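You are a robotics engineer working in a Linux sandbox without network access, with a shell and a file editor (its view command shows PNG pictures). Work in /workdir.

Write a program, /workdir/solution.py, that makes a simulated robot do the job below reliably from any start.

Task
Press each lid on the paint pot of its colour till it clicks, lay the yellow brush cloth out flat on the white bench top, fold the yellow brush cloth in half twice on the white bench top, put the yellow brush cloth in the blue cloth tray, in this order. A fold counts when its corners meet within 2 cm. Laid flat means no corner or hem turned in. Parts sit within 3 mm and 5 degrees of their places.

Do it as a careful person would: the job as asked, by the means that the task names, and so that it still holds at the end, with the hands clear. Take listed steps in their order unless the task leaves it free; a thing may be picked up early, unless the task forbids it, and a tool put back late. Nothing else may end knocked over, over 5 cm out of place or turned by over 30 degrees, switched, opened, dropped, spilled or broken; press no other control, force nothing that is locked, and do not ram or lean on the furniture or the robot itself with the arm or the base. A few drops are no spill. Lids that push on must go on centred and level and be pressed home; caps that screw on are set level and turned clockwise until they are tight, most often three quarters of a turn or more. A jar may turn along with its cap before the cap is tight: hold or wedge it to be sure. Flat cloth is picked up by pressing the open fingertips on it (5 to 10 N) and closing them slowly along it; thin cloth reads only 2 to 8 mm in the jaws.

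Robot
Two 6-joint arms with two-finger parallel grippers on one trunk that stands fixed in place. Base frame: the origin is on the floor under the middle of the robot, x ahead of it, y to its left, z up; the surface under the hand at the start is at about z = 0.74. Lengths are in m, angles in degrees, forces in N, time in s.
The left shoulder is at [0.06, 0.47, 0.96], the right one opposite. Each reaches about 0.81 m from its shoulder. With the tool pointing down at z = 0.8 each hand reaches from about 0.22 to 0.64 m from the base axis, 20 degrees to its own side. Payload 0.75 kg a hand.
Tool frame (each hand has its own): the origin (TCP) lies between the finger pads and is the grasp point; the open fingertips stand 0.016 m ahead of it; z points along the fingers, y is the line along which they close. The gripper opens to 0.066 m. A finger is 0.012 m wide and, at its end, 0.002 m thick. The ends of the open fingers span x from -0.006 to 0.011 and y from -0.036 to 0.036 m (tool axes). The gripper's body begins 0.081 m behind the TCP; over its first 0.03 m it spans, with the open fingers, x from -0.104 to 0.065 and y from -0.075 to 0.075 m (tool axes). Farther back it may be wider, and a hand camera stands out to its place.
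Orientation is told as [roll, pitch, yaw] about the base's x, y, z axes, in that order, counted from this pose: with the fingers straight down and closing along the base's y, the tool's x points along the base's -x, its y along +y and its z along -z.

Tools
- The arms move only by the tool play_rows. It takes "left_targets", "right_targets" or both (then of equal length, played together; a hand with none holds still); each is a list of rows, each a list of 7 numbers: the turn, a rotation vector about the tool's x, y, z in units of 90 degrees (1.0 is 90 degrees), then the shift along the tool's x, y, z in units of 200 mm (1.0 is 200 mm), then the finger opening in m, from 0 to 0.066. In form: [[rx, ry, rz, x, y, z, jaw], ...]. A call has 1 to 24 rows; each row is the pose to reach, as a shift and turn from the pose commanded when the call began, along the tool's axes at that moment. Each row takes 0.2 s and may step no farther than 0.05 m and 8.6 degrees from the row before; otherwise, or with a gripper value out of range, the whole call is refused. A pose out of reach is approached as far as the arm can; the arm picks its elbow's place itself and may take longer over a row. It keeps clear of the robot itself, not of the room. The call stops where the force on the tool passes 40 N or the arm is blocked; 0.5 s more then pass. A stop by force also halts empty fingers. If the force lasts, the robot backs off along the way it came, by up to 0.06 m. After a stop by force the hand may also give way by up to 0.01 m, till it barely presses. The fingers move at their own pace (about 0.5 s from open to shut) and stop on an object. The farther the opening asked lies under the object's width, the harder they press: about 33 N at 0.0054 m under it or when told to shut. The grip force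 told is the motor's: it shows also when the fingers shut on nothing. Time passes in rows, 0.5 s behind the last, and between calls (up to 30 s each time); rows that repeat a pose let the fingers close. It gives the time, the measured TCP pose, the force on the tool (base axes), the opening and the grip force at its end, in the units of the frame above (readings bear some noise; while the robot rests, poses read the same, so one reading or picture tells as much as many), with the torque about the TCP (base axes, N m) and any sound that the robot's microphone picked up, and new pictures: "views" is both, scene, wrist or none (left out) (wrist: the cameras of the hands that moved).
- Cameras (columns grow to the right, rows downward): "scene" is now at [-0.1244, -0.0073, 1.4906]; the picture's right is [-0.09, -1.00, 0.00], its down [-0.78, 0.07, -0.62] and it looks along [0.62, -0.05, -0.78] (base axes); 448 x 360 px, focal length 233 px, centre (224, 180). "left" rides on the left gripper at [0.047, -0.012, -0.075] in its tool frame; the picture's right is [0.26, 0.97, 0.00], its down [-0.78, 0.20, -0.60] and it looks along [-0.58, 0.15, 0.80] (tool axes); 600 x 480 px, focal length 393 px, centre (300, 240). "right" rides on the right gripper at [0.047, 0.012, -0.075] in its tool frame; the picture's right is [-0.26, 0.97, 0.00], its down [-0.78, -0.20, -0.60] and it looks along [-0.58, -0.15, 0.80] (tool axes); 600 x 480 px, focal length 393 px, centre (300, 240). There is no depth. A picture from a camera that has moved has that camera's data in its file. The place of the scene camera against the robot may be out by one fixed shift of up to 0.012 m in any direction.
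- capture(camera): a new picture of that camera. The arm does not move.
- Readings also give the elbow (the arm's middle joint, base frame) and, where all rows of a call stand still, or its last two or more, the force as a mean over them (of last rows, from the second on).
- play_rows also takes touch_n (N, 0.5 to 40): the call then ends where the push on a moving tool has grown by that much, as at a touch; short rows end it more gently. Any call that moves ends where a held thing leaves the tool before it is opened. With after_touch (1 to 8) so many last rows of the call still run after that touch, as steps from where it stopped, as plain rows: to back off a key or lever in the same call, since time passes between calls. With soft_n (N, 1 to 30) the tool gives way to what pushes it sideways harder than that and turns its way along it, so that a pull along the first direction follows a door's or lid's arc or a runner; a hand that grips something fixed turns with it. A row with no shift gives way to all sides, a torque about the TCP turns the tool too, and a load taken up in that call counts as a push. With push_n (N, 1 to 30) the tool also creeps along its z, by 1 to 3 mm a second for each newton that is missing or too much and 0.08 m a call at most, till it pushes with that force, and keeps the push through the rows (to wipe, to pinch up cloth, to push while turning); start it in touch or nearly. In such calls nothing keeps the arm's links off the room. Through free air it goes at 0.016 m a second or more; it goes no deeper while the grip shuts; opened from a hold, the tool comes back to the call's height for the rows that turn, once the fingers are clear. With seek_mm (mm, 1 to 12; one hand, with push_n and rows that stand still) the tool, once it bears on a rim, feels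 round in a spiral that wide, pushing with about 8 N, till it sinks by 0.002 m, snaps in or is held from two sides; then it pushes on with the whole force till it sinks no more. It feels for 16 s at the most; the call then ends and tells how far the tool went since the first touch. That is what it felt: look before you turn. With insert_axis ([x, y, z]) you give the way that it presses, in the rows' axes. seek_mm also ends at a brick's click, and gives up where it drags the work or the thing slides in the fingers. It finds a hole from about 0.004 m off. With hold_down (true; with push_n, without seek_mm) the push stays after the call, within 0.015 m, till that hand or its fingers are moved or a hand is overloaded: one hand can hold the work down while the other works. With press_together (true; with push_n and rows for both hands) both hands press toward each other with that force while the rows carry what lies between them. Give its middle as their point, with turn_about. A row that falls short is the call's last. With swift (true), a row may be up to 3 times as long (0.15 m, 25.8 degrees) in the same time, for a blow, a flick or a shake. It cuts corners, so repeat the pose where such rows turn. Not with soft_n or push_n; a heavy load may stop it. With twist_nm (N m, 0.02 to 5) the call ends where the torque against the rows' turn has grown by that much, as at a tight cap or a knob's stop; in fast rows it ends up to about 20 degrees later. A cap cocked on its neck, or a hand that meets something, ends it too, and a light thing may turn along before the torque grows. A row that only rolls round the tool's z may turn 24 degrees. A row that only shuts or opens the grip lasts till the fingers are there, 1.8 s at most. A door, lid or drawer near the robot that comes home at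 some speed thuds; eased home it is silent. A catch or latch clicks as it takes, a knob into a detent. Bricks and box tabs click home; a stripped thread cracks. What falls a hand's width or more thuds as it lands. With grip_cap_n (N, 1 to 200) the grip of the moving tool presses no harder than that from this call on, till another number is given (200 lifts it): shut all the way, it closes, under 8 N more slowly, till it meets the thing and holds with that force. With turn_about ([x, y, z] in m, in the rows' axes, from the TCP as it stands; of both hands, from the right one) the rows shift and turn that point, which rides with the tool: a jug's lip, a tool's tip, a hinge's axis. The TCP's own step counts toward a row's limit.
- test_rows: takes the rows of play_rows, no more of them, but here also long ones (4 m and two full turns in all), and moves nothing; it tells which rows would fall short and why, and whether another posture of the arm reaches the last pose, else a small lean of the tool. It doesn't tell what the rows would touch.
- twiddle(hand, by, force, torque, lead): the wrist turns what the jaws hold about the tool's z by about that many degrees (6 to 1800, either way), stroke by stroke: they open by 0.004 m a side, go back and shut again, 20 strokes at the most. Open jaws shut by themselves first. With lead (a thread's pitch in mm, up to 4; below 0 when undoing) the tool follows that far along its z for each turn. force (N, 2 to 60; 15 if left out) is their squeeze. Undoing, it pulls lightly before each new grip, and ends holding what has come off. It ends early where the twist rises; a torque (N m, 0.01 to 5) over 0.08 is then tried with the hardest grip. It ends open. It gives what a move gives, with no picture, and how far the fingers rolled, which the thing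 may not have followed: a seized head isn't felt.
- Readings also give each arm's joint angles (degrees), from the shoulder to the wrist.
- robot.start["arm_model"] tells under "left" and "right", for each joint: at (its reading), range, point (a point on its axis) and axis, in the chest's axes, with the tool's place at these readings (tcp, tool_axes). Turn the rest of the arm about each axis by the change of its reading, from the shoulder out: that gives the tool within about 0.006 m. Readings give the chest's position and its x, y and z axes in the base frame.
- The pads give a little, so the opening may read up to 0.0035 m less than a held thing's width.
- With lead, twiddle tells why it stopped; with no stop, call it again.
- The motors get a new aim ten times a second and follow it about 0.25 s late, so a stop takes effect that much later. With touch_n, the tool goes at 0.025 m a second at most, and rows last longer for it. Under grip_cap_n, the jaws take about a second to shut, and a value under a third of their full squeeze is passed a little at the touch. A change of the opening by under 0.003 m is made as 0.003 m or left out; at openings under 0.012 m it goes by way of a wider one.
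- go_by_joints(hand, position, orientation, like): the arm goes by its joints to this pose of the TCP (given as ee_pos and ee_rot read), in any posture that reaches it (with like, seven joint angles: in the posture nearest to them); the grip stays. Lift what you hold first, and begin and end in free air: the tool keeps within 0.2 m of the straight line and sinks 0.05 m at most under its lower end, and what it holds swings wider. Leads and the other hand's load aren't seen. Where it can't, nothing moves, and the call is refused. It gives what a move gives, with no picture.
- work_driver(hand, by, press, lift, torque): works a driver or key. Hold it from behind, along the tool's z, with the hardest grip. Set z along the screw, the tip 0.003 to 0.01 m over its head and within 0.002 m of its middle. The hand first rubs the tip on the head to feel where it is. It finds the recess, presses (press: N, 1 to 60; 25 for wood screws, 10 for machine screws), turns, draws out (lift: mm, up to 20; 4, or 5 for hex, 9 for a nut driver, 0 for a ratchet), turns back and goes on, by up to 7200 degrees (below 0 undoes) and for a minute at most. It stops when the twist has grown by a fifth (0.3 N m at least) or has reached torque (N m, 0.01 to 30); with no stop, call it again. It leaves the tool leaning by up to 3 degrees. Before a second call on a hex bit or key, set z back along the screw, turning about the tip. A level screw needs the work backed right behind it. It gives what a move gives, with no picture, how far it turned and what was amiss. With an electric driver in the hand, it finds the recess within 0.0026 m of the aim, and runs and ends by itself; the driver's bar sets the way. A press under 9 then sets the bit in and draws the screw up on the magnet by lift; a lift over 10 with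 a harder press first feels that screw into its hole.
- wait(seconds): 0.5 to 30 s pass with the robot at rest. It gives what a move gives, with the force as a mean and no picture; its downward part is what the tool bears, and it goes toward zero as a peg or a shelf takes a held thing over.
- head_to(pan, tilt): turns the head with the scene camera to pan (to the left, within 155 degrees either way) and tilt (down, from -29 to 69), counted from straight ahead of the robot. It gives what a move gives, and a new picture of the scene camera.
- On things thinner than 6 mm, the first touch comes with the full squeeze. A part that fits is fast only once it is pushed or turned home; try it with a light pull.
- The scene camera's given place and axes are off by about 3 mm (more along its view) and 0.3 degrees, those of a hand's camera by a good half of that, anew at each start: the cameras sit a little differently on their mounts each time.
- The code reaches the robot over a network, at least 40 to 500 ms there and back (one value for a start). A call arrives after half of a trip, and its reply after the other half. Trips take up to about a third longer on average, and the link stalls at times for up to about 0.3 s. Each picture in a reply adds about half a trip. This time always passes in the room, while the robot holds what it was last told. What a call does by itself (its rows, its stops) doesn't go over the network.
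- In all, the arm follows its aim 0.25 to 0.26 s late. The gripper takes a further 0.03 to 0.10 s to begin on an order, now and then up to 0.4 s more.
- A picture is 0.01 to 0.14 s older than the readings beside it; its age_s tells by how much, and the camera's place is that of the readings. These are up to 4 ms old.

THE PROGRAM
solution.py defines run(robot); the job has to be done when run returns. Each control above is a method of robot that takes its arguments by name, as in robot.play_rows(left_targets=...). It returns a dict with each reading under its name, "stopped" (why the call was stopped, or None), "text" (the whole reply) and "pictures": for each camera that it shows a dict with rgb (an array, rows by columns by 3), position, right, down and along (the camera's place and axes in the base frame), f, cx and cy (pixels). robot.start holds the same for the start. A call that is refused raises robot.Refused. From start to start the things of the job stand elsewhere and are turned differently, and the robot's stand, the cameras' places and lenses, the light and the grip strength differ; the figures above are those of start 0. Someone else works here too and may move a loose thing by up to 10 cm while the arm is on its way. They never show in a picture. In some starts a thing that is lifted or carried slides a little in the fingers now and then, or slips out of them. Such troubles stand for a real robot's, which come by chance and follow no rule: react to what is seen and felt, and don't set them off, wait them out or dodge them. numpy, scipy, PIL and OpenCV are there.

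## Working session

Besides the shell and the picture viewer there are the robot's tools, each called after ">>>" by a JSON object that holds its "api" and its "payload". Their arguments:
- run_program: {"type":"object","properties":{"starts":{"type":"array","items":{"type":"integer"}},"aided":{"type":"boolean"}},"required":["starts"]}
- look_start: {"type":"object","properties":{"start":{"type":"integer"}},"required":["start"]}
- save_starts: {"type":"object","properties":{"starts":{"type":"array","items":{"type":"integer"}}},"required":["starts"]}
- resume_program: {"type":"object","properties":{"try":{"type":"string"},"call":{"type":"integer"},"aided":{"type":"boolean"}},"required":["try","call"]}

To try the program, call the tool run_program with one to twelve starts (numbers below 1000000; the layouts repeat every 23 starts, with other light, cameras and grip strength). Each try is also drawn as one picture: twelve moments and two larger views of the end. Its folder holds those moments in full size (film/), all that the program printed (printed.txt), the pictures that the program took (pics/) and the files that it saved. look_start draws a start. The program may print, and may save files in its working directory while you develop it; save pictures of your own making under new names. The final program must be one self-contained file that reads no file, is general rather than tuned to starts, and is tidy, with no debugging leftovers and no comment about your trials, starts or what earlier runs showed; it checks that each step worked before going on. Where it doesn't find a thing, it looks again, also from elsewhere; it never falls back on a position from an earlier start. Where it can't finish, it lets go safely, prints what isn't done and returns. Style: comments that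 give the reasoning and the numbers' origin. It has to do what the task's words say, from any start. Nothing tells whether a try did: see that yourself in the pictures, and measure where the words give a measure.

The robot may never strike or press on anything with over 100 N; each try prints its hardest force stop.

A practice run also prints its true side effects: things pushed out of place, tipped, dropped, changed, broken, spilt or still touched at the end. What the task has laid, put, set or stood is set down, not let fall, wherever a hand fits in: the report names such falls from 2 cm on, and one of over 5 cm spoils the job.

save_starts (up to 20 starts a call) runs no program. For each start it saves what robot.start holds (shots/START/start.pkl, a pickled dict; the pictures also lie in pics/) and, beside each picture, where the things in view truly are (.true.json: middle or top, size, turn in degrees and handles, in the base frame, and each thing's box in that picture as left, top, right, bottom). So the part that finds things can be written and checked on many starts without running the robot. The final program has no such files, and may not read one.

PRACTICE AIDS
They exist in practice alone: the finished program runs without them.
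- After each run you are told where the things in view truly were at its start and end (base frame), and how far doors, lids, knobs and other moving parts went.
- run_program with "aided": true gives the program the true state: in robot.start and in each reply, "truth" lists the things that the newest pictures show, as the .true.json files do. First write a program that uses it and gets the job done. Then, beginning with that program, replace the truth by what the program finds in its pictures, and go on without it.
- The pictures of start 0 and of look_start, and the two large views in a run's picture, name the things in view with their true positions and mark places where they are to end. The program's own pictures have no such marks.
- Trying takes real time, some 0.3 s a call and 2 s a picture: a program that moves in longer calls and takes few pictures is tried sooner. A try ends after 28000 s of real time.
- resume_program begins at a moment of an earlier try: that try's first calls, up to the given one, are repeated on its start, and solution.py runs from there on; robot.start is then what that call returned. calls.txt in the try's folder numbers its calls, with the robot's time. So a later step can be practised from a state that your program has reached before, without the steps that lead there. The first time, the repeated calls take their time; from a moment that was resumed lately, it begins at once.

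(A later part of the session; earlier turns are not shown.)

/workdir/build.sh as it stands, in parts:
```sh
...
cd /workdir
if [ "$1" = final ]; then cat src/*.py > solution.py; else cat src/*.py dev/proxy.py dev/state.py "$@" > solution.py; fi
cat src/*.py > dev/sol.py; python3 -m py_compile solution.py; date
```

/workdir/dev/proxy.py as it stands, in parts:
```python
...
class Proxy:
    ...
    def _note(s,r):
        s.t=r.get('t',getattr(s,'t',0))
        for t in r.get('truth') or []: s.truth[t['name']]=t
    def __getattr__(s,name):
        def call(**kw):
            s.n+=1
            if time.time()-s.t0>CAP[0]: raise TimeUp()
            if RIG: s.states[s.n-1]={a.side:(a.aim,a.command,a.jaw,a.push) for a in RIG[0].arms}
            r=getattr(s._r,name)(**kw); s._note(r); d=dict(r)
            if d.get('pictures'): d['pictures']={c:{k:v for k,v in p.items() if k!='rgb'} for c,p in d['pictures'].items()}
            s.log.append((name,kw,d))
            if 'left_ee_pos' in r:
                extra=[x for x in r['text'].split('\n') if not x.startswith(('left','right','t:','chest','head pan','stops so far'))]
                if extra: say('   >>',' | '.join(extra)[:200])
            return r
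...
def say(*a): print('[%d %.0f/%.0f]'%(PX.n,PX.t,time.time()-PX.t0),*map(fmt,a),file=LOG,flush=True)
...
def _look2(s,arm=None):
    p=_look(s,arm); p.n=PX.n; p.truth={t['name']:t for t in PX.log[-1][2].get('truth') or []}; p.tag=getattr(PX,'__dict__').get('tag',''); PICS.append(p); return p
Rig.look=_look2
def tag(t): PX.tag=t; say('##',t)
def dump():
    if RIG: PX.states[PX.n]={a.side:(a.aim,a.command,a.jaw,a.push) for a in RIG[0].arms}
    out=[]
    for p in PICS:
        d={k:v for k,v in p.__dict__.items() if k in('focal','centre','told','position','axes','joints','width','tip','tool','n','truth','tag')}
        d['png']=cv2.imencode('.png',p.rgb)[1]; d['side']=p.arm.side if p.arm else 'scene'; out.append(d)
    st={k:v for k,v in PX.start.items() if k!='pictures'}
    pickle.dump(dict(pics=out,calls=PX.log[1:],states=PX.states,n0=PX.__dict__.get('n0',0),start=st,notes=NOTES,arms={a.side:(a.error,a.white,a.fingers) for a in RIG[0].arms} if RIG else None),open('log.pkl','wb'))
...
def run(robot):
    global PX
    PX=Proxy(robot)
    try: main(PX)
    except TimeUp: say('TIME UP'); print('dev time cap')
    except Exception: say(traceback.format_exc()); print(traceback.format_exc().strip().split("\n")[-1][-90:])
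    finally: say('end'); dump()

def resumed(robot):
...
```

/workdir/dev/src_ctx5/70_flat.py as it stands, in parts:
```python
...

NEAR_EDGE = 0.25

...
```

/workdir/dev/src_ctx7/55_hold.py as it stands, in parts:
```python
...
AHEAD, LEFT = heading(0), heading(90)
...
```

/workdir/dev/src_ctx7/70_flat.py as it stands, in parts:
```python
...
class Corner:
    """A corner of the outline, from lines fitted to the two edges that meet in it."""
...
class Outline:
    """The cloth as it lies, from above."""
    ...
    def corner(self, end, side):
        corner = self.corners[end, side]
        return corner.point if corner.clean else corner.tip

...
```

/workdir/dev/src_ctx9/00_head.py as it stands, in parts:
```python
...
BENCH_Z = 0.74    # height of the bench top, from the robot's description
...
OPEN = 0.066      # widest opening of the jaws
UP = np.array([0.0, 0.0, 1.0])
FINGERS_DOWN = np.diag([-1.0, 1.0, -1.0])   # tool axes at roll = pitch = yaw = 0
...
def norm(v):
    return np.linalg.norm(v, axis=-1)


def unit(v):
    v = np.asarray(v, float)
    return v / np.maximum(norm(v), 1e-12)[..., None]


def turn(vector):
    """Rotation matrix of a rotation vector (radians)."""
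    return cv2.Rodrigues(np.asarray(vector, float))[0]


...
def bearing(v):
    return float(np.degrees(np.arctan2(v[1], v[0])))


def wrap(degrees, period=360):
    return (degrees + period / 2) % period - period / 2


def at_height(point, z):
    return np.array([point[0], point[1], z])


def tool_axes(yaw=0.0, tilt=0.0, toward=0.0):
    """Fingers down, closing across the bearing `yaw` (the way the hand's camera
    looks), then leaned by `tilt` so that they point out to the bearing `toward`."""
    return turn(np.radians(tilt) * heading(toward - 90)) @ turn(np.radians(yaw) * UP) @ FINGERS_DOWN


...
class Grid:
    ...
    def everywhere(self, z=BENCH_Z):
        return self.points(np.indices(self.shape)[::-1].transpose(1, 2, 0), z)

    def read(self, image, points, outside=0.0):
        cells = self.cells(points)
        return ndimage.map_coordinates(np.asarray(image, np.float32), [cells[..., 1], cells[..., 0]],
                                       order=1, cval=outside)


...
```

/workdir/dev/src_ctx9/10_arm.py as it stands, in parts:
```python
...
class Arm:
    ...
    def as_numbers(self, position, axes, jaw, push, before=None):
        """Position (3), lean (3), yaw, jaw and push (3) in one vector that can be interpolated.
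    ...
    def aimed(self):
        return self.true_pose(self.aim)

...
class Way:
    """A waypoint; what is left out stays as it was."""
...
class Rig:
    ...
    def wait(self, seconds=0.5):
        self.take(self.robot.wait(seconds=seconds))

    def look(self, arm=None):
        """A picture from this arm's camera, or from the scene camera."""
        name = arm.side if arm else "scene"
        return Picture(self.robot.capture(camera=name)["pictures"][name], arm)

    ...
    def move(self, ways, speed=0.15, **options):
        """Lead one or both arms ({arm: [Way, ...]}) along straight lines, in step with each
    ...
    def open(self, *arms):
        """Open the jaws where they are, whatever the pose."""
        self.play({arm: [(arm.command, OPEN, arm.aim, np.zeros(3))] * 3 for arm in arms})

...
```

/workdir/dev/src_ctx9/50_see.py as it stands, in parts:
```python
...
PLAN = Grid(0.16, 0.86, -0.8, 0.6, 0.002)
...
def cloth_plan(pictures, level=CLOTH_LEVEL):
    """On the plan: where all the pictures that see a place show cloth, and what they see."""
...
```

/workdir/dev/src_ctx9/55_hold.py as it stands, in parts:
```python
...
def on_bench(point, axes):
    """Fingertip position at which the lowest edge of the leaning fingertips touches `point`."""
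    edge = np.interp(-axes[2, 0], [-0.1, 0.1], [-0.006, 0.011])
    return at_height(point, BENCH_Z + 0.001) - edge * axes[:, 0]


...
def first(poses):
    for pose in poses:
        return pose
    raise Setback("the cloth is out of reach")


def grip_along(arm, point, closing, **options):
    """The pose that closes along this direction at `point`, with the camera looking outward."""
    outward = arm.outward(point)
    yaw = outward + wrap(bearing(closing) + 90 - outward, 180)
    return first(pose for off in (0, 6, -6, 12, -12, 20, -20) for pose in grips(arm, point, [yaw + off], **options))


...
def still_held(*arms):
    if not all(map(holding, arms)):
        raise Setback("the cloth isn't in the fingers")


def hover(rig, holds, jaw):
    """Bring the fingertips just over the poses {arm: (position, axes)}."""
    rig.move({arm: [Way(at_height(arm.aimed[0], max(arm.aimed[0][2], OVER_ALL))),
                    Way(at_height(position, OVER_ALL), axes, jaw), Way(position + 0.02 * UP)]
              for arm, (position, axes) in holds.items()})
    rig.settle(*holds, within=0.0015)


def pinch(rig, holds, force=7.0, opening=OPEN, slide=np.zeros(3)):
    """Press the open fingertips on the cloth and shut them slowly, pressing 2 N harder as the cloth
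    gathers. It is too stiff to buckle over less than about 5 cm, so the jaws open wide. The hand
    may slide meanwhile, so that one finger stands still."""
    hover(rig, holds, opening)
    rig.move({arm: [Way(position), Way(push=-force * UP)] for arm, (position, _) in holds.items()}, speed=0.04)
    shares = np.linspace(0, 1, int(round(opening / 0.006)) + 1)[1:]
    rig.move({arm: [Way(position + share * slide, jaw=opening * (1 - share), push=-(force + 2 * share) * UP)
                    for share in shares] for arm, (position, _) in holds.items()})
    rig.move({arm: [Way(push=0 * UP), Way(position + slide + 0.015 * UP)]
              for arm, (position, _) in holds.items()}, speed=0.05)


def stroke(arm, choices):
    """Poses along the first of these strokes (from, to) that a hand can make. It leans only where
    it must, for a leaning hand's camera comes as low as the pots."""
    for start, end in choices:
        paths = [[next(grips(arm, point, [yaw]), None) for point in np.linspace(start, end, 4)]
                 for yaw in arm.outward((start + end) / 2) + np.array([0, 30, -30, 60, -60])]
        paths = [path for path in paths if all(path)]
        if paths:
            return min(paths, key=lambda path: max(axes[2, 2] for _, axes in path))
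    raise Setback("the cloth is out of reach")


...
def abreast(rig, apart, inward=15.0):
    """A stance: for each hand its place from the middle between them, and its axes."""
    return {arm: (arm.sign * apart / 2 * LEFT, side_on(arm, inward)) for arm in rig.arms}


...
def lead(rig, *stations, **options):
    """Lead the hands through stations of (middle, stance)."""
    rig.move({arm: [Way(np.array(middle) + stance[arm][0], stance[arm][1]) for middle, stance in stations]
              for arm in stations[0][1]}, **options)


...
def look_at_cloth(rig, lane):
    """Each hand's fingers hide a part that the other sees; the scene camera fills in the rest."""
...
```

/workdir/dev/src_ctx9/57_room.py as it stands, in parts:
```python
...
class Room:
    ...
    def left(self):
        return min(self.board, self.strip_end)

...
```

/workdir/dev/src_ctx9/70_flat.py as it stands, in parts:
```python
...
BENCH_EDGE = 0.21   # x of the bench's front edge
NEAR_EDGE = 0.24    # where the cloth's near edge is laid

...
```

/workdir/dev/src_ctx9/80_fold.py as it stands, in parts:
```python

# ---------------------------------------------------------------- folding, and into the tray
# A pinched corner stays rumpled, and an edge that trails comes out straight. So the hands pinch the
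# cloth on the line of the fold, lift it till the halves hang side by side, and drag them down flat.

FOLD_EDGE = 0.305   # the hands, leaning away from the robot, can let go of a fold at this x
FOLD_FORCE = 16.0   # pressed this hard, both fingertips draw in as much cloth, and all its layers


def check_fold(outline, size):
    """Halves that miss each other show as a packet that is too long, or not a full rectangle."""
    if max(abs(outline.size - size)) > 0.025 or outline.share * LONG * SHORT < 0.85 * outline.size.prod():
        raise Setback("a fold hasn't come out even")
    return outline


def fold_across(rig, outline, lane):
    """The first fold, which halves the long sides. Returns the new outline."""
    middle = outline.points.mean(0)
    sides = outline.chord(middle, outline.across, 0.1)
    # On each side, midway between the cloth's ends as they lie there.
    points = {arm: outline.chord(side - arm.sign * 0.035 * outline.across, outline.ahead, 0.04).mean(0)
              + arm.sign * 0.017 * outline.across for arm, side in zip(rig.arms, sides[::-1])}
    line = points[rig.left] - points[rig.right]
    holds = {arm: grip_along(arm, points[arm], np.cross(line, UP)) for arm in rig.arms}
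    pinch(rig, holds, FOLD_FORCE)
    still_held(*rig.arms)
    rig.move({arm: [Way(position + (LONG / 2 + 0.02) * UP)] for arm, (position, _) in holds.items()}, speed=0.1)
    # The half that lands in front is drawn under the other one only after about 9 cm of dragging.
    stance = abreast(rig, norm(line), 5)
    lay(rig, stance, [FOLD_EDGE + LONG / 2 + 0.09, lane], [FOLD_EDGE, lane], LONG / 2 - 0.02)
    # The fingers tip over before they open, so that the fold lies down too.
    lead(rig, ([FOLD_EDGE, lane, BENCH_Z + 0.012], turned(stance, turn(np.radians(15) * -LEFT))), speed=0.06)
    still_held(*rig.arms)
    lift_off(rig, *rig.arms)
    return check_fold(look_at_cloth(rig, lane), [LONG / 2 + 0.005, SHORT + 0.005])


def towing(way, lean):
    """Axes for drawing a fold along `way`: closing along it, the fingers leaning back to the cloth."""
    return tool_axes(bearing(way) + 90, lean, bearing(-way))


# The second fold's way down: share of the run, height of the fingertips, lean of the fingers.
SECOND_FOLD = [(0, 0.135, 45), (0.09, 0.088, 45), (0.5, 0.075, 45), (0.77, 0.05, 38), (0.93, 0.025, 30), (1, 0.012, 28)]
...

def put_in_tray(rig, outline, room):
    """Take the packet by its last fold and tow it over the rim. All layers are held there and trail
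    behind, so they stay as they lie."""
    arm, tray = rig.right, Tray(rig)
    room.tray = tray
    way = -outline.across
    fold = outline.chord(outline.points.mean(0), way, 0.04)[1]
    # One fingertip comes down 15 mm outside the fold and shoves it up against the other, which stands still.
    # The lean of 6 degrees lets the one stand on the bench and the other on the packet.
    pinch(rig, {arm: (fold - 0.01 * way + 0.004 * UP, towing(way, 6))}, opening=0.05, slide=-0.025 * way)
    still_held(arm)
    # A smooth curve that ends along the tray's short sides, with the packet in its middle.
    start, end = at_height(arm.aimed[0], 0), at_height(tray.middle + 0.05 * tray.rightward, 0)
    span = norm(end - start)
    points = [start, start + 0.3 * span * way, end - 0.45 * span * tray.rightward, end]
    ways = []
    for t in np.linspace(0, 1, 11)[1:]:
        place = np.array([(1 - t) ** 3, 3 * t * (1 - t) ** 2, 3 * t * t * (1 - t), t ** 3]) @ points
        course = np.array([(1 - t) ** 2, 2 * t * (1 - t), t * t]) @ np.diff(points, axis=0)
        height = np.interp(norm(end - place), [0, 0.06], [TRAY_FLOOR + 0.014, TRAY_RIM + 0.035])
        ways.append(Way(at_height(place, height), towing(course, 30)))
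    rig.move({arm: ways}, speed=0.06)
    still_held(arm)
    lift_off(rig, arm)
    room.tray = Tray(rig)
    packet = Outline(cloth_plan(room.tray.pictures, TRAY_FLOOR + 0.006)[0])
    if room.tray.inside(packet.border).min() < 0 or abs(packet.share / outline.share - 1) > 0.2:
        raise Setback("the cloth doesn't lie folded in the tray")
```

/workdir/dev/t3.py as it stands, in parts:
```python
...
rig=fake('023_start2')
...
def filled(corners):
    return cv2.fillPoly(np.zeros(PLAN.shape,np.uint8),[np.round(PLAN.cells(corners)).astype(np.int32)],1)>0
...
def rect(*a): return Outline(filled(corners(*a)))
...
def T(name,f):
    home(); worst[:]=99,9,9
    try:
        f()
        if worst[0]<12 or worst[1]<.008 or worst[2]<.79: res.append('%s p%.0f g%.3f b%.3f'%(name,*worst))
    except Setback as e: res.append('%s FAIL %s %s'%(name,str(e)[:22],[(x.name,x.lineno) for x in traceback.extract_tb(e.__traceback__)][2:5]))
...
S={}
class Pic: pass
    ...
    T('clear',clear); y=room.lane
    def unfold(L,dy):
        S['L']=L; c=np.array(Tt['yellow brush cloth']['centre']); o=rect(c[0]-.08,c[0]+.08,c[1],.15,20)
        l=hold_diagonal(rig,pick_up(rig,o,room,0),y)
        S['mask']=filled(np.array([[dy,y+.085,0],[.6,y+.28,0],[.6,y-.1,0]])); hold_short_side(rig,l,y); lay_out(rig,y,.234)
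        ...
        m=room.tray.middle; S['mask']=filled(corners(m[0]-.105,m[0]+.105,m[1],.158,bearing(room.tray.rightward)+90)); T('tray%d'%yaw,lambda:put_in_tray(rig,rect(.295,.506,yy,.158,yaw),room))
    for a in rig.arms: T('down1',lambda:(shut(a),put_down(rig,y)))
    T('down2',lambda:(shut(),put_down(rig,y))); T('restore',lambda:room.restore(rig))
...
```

View /workdir/dev/a.png

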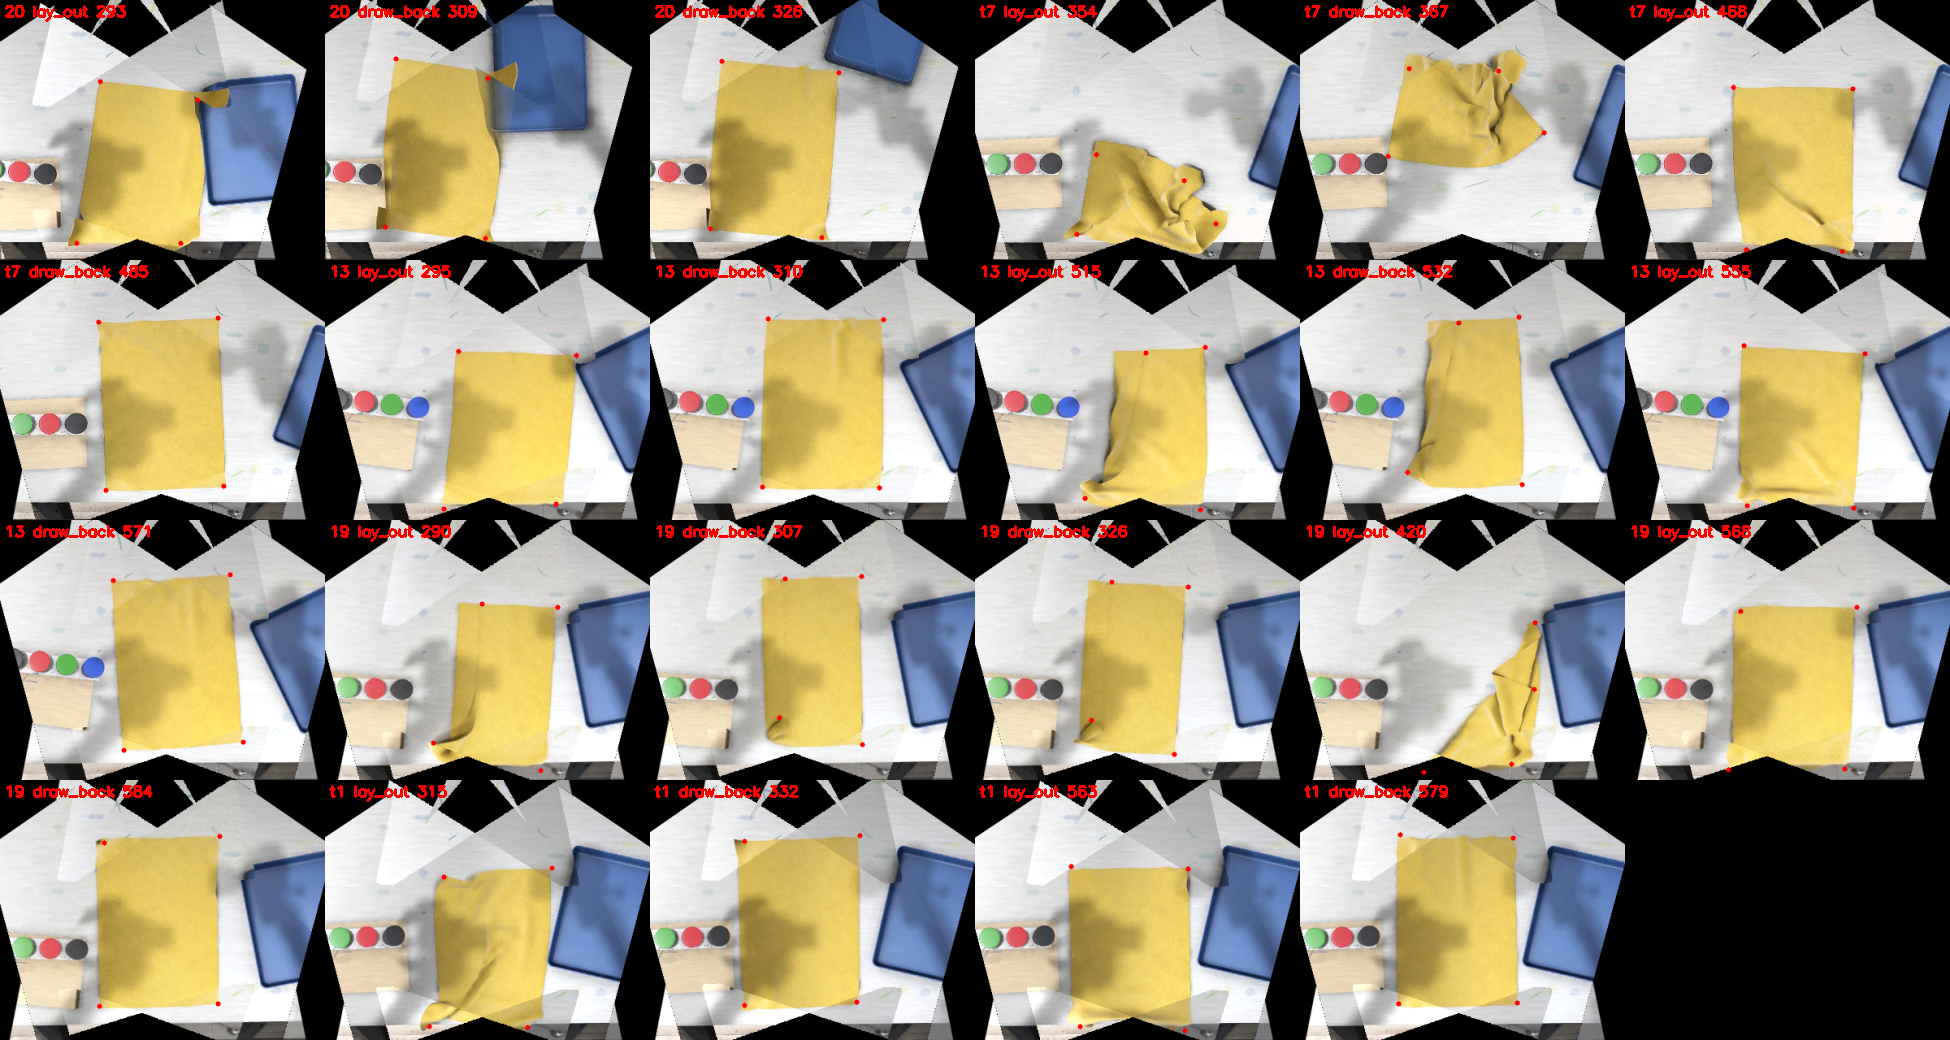

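```bash
cd /workdir; python3 - <<'E'
import re
s=open('src/55_hold.py').read()
old=s[s.index('def pinch('):s.index('def stroke(')]
new='''def pinch(rig, holds, force=7.0, opening=OPEN, toward=None):
    """Press the open fingertips on the cloth and shut them slowly, pressing 2 N harder as the cloth
    gathers. It is too stiff to buckle over less than about 5 cm, so the jaws open wide. With `toward`
    ({arm: direction}) the hands follow their jaws, so that the finger on that side stands still."""
    hover(rig, holds, opening)
    rig.move({arm: [Way(position), Way(push=-force * UP)] for arm, (position, _) in holds.items()}, speed=0.04)
    slide = {arm: opening / 2 * unit(at_height(axes[:, 1], 0)) * np.sign(axes[:, 1] @ toward[arm]) if toward else 0
             for arm, (_, axes) in holds.items()}
    count = int(round(opening / 0.006))
    # The arm follows its aim one row later than the jaws do.
    rig.move({arm: [Way(position + min(1, (k + 1) / count) * slide[arm], jaw=opening * (1 - k / count),
                        push=-(force + 2 * k / count) * UP) for k in range(count + 1)]
              for arm, (position, _) in holds.items()})
    rig.move({arm: [Way(push=0 * UP), Way(position + slide[arm] + 0.015 * UP)]
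              for arm, (position, _) in holds.items()}, speed=0.05)


'''
open('src/55_hold.py','w').write(s.replace(old,new))
s=open('src/80_fold.py').read()
tray=s[s.index('def put_in_tray'):].replace("opening=0.05, slide=-0.025 * way)","opening=0.05, toward={arm: -way})")
tow=s[s.index('def towing'):s.index("# The second fold's way down")]
open('src/80_fold.py','w').write('''

# ---------------------------------------------------------------- folding, and into the tray

FOLD_EDGE = 0.29   # x of the first fold: both hands reach the packet there
PIN = 0.052
EDGE_FORCE = 12.0
BACK_LEAN = 0.0
SHORT_OF = 0.005
SWEEP = 0.0
F_ANGLE = 45
INSET = 0.016


def take_edge(rig, edges, thickness):
    """At each of {arm: (point of an edge, way into the cloth)} one fingertip pins the cloth, and the other
    comes down outside it and shoves the edge up against the first. That takes all layers, and a known length."""
    holds = {}
    for arm, (point, inward) in edges.items():
        position, axes = grip_along(arm, point + (PIN - OPEN / 2) * inward, inward)
        holds[arm] = position + thickness / 2 * UP, turn(thickness / OPEN * np.cross(inward, UP)) @ axes
    pinch(rig, holds, EDGE_FORCE, toward={arm: inward for arm, (_, inward) in edges.items()})
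    still_held(*edges)


def between(arm, first, second, share):
    """The axes this share of the way from those of one pose to those of another."""
    numbers = (1 - share) * arm.as_numbers(*first, 0, 0) + share * arm.as_numbers(*second, 0, 0)
    return turn(numbers[3:6]) @ turn(numbers[6] * UP) @ FINGERS_DOWN


def carry_over(rig, ends, path):
    """Lead the hands to {arm: (point on the bench, axes)} by a path of (share of the way, height)."""
    ways = {}
    for arm, (point, axes) in ends.items():
        start, end = arm.aimed, (on_bench(point, axes), axes)
        ways[arm] = [Way(at_height(start[0] + share * (end[0] - start[0]), end[0][2] + height),
                         between(arm, start, end, min(1, 1.25 * share))) for share, height in path]
    rig.move(ways, speed=0.08)
    still_held(*ends)


def let_fall_open(rig, way):
    """Let go of a carried edge; its curl lies on top, so it springs open."""
    ways = {}
    for arm in rig.arms:
        position, axes = arm.aimed
        ways[arm] = [Way(jaw=0.024), Way(position + 0.008 * UP + SWEEP / 2 * way),
                     Way(position + 0.02 * UP + SWEEP * way), Way(position - 0.06 * axes[:, 2] + SWEEP * way, jaw=0.04)]
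    rig.move(ways, speed=0.06)


def far_corners(rig):
    """The corners that still lie on the bench, seen from the hands that hold the others."""
    rig.wait()
    mask, _ = cloth_plan([rig.look(arm) for arm in rig.arms])
    outline = Outline(mask & (PLAN.everywhere()[..., 0] > rig.left.position[0] + 0.05))
    return {arm: Corner(outline, unit(AHEAD + arm.sign * LEFT)).point for arm in rig.arms}


def fold_across(rig, outline, lane):
    """The first fold, which halves the long sides. Returns the new outline."""
    along = unit(outline.corner(-1, 1) - outline.corner(-1, -1))
    take_edge(rig, {arm: (outline.corner(-1, arm.sign) - arm.sign * INSET * along, np.cross(along, UP))
                    for arm in rig.arms}, 0.002)
    # Lifting the hem this high draws the far one in to where the packet is to end.
    stance = abreast(rig, norm(rig.left.aimed[0] - rig.right.aimed[0]), 10)
    lead(rig, *(([x, lane, BENCH_Z + height], stance)
                for x, height in ((0.29, 0.08), (0.27, 0.215), (FOLD_EDGE + 0.03, 0.16))), speed=0.08)
    corners = far_corners(rig)
    along = unit(corners[rig.left] - corners[rig.right])
    way = np.cross(along, UP)
    lean = turn(np.radians(BACK_LEAN) * along + np.radians(bearing(way)) * UP)
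    carry_over(rig, {arm: (corners[arm] - arm.sign * INSET * along - (PIN + SHORT_OF) * way, lean @ stance[arm][1])
                     for arm in rig.arms}, [(0.45, 0.125), (0.8, 0.07), (0.96, 0.03), (1, 0.012)])
    let_fall_open(rig, way)
    return look_at_cloth(rig, lane)


def fold_along(rig, outline, room):
    """The second fold, from right to left. Returns the new outline."""
    edges, ends = {}, {}
    side = {sign: unit(outline.corner(1, sign) - outline.corner(-1, sign)) for sign in (1, -1)}
    for arm, end, angle in ((rig.left, -1, F_ANGLE), (rig.right, 1, 0)):
        places = []
        for sign in (-1, 1):
            across, lengthwise = sign * np.cross(side[sign], UP), -end * side[sign]
            inward = np.cos(np.radians(angle)) * across + np.sin(np.radians(angle)) * lengthwise
            inset = INSET * (lengthwise if angle < 30 else across if angle > 60 else 0)
            places.append((outline.corner(end, sign) + inset, inward, across))
        edges[arm] = places[0][:2]
        point, inward, across = places[1]
        outward = arm.outward(point)
        yaw = outward + wrap(bearing(inward) + 90 - outward, 180)
        ends[arm] = point + PIN * inward + SHORT_OF * across, tool_axes(yaw)
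    take_edge(rig, edges, 0.004)
    carry_over(rig, ends, [(0.15, 0.045), (0.35, 0.08), (0.55, 0.095), (0.75, 0.08), (0.92, 0.045), (1, 0.016)])
    let_fall_open(rig, outline.across)
    return look_at_cloth(rig, room.lane)


'''+tow+tray)
s=open('src/70_flat.py').read()
open('src/70_flat.py','w').write(s.replace('NEAR_EDGE = 0.24 ','NEAR_EDGE = 0.25 '))
s=open('dev/proxy.py').read()
s=s.replace("p.tag=getattr(PX,'__dict__').get('tag',''); PICS.append(p); return p","p.tag=getattr(PX,'__dict__').get('tag','')\n    d={k:v for k,v in p.__dict__.items() if k in('focal','centre','told','position','axes','joints','width','tip','tool','n','truth','tag')}\n    d['png']=cv2.imencode('.jpg',p.rgb,[1,96,cv2.IMWRITE_JPEG_SAMPLING_FACTOR,cv2.IMWRITE_JPEG_SAMPLING_FACTOR_444])[1]; d['side']=arm.side if arm else 'scene'; PICS.append(d); return p")
a=s.index('    out=[]\n    for p in PICS'); b=s.index('    st={k:v')
s=s[:a]+'    out=PICS\n'+s[b:]
s=s.replace("            r=getattr(s._r,name)(**kw); s._note(r)","            try: r=getattr(s._r,name)(**kw)\n            except s.Refused: s.log.append((name,kw,{})); raise\n            s._note(r)")
s=s.replace("finally: say('end'); dump()","finally:\n        import resource; say('end, MB',resource.getrusage(0).ru_maxrss//1024); dump()")
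open('dev/proxy.py','w').write(s)
s=open('dev/t3.py').read()
a=s.index('    def unfold('); b=s.index('    for a in rig.arms: T(\'down1\'')
open('dev/t4.py','w').write(s[:a]+'''    for yaw in(-5,0,5):
        S['next']=rect(.29,.5,y,.298); S['mask']=filled(corners(.2,.5,y,.295,yaw))
        for sol.BACK_LEAN in(0,30): T('f1 %d %d'%(yaw,sol.BACK_LEAN),lambda:fold_across(rig,rect(.25,.665,y,.295,yaw),y))
        for sol.F_ANGLE in(45,90):
          for dx in(0,.02): T('f2 %d %d %.2f'%(yaw,sol.F_ANGLE,dx),lambda:fold_along(rig,rect(.288+dx,.5+dx,y,.298,yaw),room))
        yy=y+.07
        m=room.tray.middle; S['mask']=filled(corners(m[0]-.105,m[0]+.105,m[1],.158,bearing(room.tray.rightward)+90)); T('tray%d'%yaw,lambda:put_in_tray(rig,rect(.295,.506,yy,.158,yaw),room))
'''+s[b:])
E
./build.sh final; cd dev; python3 t4.py 2 13 20 2>&1 | cut -c1-170
```

```text
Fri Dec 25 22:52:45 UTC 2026
2
   lane -0.081 left 0.096
   strip
   [0. 0. 0.]
   f1 -5 0 FAIL the cloth is out of re [('fold_across', 1933), ('take_edge', 1889), ('grip_along', 1305)]
   f1 -5 30 FAIL the cloth is out of re [('fold_across', 1933), ('take_edge', 1889), ('grip_along', 1305)]
   f2 -5 45 0.00 FAIL the cloth is out of re [('fold_along', 1965), ('take_edge', 1889), ('grip_along', 1305)]
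   f2 -5 45 0.02 FAIL the cloth is out of re [('fold_along', 1965), ('take_edge', 1889), ('grip_along', 1305)]
   f2 -5 90 0.00 FAIL the cloth is out of re [('fold_along', 1965), ('take_edge', 1889), ('grip_along', 1305)]
   f2 -5 90 0.02 FAIL the cloth is out of re [('fold_along', 1965), ('take_edge', 1889), ('grip_along', 1305)]
   f2 0 45 0.00 FAIL the cloth is out of re [('fold_along', 1965), ('take_edge', 1889), ('grip_along', 1305)]
   f2 0 45 0.02 FAIL the cloth is out of re [('fold_along', 1965), ('take_edge', 1889), ('grip_along', 1305)]
   f2 0 90 0.00 FAIL the cloth is out of re [('fold_along', 1965), ('take_edge', 1889), ('grip_along', 1305)]
   f2 0 90 0.02 FAIL the cloth is out of re [('fold_along', 1965), ('take_edge', 1889), ('grip_along', 1305)]
   f1 5 0 FAIL the cloth is out of re [('fold_across', 1933), ('take_edge', 1889), ('grip_along', 1305)]
   f1 5 30 FAIL the cloth is out of re [('fold_across', 1933), ('take_edge', 1889), ('grip_along', 1305)]
   f2 5 45 0.00 FAIL the cloth is out of re [('fold_along', 1965), ('take_edge', 1889), ('grip_along', 1305)]
   f2 5 45 0.02 FAIL the cloth is out of re [('fold_along', 1965), ('take_edge', 1889), ('grip_along', 1305)]
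   f2 5 90 0.00 FAIL the cloth is out of re [('fold_along', 1965), ('take_edge', 1889), ('grip_along', 1305)]
   f2 5 90 0.02 FAIL the cloth is out of re [('fold_along', 1965), ('take_edge', 1889), ('grip_along', 1305)]
13
   lane -0.099 left 0.033
   strip
   [-0.002  0.01   0.   ]
   f1 -5 0 FAIL the cloth is out of re [('fold_across', 1933), ('take_edge', 1889), ('grip_along', 1305)]
   f1 -5 30 FAIL the cloth is out of re [('fold_across', 1933), ('take_edge', 1889), ('grip_along', 1305)]
   f2 -5 45 0.00 FAIL the cloth is out of re [('fold_along', 1965), ('take_edge', 1889), ('grip_along', 1305)]
   f2 -5 45 0.02 FAIL the cloth is out of re [('fold_along', 1965), ('take_edge', 1889), ('grip_along', 1305)]
   f2 -5 90 0.00 FAIL the cloth is out of re [('fold_along', 1965), ('take_edge', 1889), ('grip_along', 1305)]
   f2 -5 90 0.02 FAIL the cloth is out of re [('fold_along', 1965), ('take_edge', 1889), ('grip_along', 1305)]
   f2 0 45 0.00 FAIL the cloth is out of re [('fold_along', 1965), ('take_edge', 1889), ('grip_along', 1305)]
   f2 0 45 0.02 FAIL the cloth is out of re [('fold_along', 1965), ('take_edge', 1889), ('grip_along', 1305)]
   f2 0 90 0.00 FAIL the cloth is out of re [('fold_along', 1965), ('take_edge', 1889), ('grip_along', 1305)]
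   f2 0 90 0.02 FAIL the cloth is out of re [('fold_along', 1965), ('take_edge', 1889), ('grip_along', 1305)]
   f1 5 0 FAIL the cloth is out of re [('fold_across', 1933), ('take_edge', 1889), ('grip_along', 1305)]
   f1 5 30 FAIL the cloth is out of re [('fold_across', 1933), ('take_edge', 1889), ('grip_along', 1305)]
   f2 5 45 0.00 FAIL the cloth is out of re [('fold_along', 1965), ('take_edge', 1889), ('grip_along', 1305)]
   f2 5 45 0.02 FAIL the cloth is out of re [('fold_along', 1965), ('take_edge', 1889), ('grip_along', 1305)]
   f2 5 90 0.00 FAIL the cloth is out of re [('fold_along', 1965), ('take_edge', 1889), ('grip_along', 1305)]
   f2 5 90 0.02 FAIL the cloth is out of re [('fold_along', 1965), ('take_edge', 1889), ('grip_along', 1305)]
BODY left [ 0.307 -0.147  0.83 ]
BODY left [ 0.307 -0.147  0.761]
20
   lane -0.002 left 0.170
   strip
   [0. 0. 0.]
   f1 -5 0 FAIL the cloth is out of re [('fold_across', 1933), ('take_edge', 1889), ('grip_along', 1305)]
   f1 -5 30 FAIL the cloth is out of re [('fold_across', 1933), ('take_edge', 1889), ('grip_along', 1305)]
   f2 -5 45 0.00 p38 g0.015 b0.786
   f2 -5 45 0.02 p30 g0.006 b0.774
   f2 -5 90 0.00 FAIL the hands would touch  [('fold_along', 1965), ('take_edge', 1891), ('pinch', 1336)]
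   f2 -5 90 0.02 FAIL the hands would touch  [('fold_along', 1965), ('take_edge', 1891), ('pinch', 1336)]
   f2 0 45 0.00 FAIL the hands would touch  [('fold_along', 1968), ('lac', 42), ('swing', 424)]
   f2 0 45 0.02 FAIL the hands would touch  [('fold_along', 1967), ('let_fall_open', 1919), ('move', 477)]
   f2 0 90 0.00 FAIL the hands would touch  [('fold_along', 1965), ('take_edge', 1891), ('pinch', 1336)]
   f2 0 90 0.02 FAIL the hands would touch  [('fold_along', 1965), ('take_edge', 1891), ('pinch', 1336)]
   f1 5 0 FAIL the cloth is out of re [('fold_across', 1933), ('take_edge', 1889), ('grip_along', 1305)]
   f1 5 30 FAIL the cloth is out of re [('fold_across', 1933), ('take_edge', 1889), ('grip_along', 1305)]
   f2 5 45 0.00 FAIL the hands would touch  [('fold_along', 1967), ('let_fall_open', 1919), ('move', 477)]
   f2 5 45 0.02 FAIL the hands would touch  [('fold_along', 1967), ('let_fall_open', 1919), ('move', 477)]
   f2 5 90 0.00 FAIL the hands would touch  [('fold_along', 1965), ('take_edge', 1891), ('pinch', 1336)]
   f2 5 90 0.02 FAIL the hands would touch  [('fold_along', 1966), ('carry_over', 1908), ('move', 477)]
```

```bash
cd /workdir; wc -l src/*.py; cat build.sh
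```

```text
  198 src/00_head.py
  359 src/10_arm.py
  143 src/20_calib.py
  185 src/30_round.py
  208 src/40_lids.py
   81 src/50_see.py
   86 src/52_outline.py
  163 src/55_hold.py
  148 src/57_room.py
  200 src/60_unfold.py
   98 src/70_flat.py
  134 src/80_fold.py
   44 src/90_run.py
 2047 total
#!/bin/bash
# build.sh final | build.sh dev/xN.py [more files]
cd /workdir
if [ "$1" = final ]; then cat src/*.py > solution.py; else cat src/*.py dev/proxy.py dev/state.py "$@" > solution.py; fi
cat src/*.py > dev/sol.py; python3 -m py_compile solution.py; date
```

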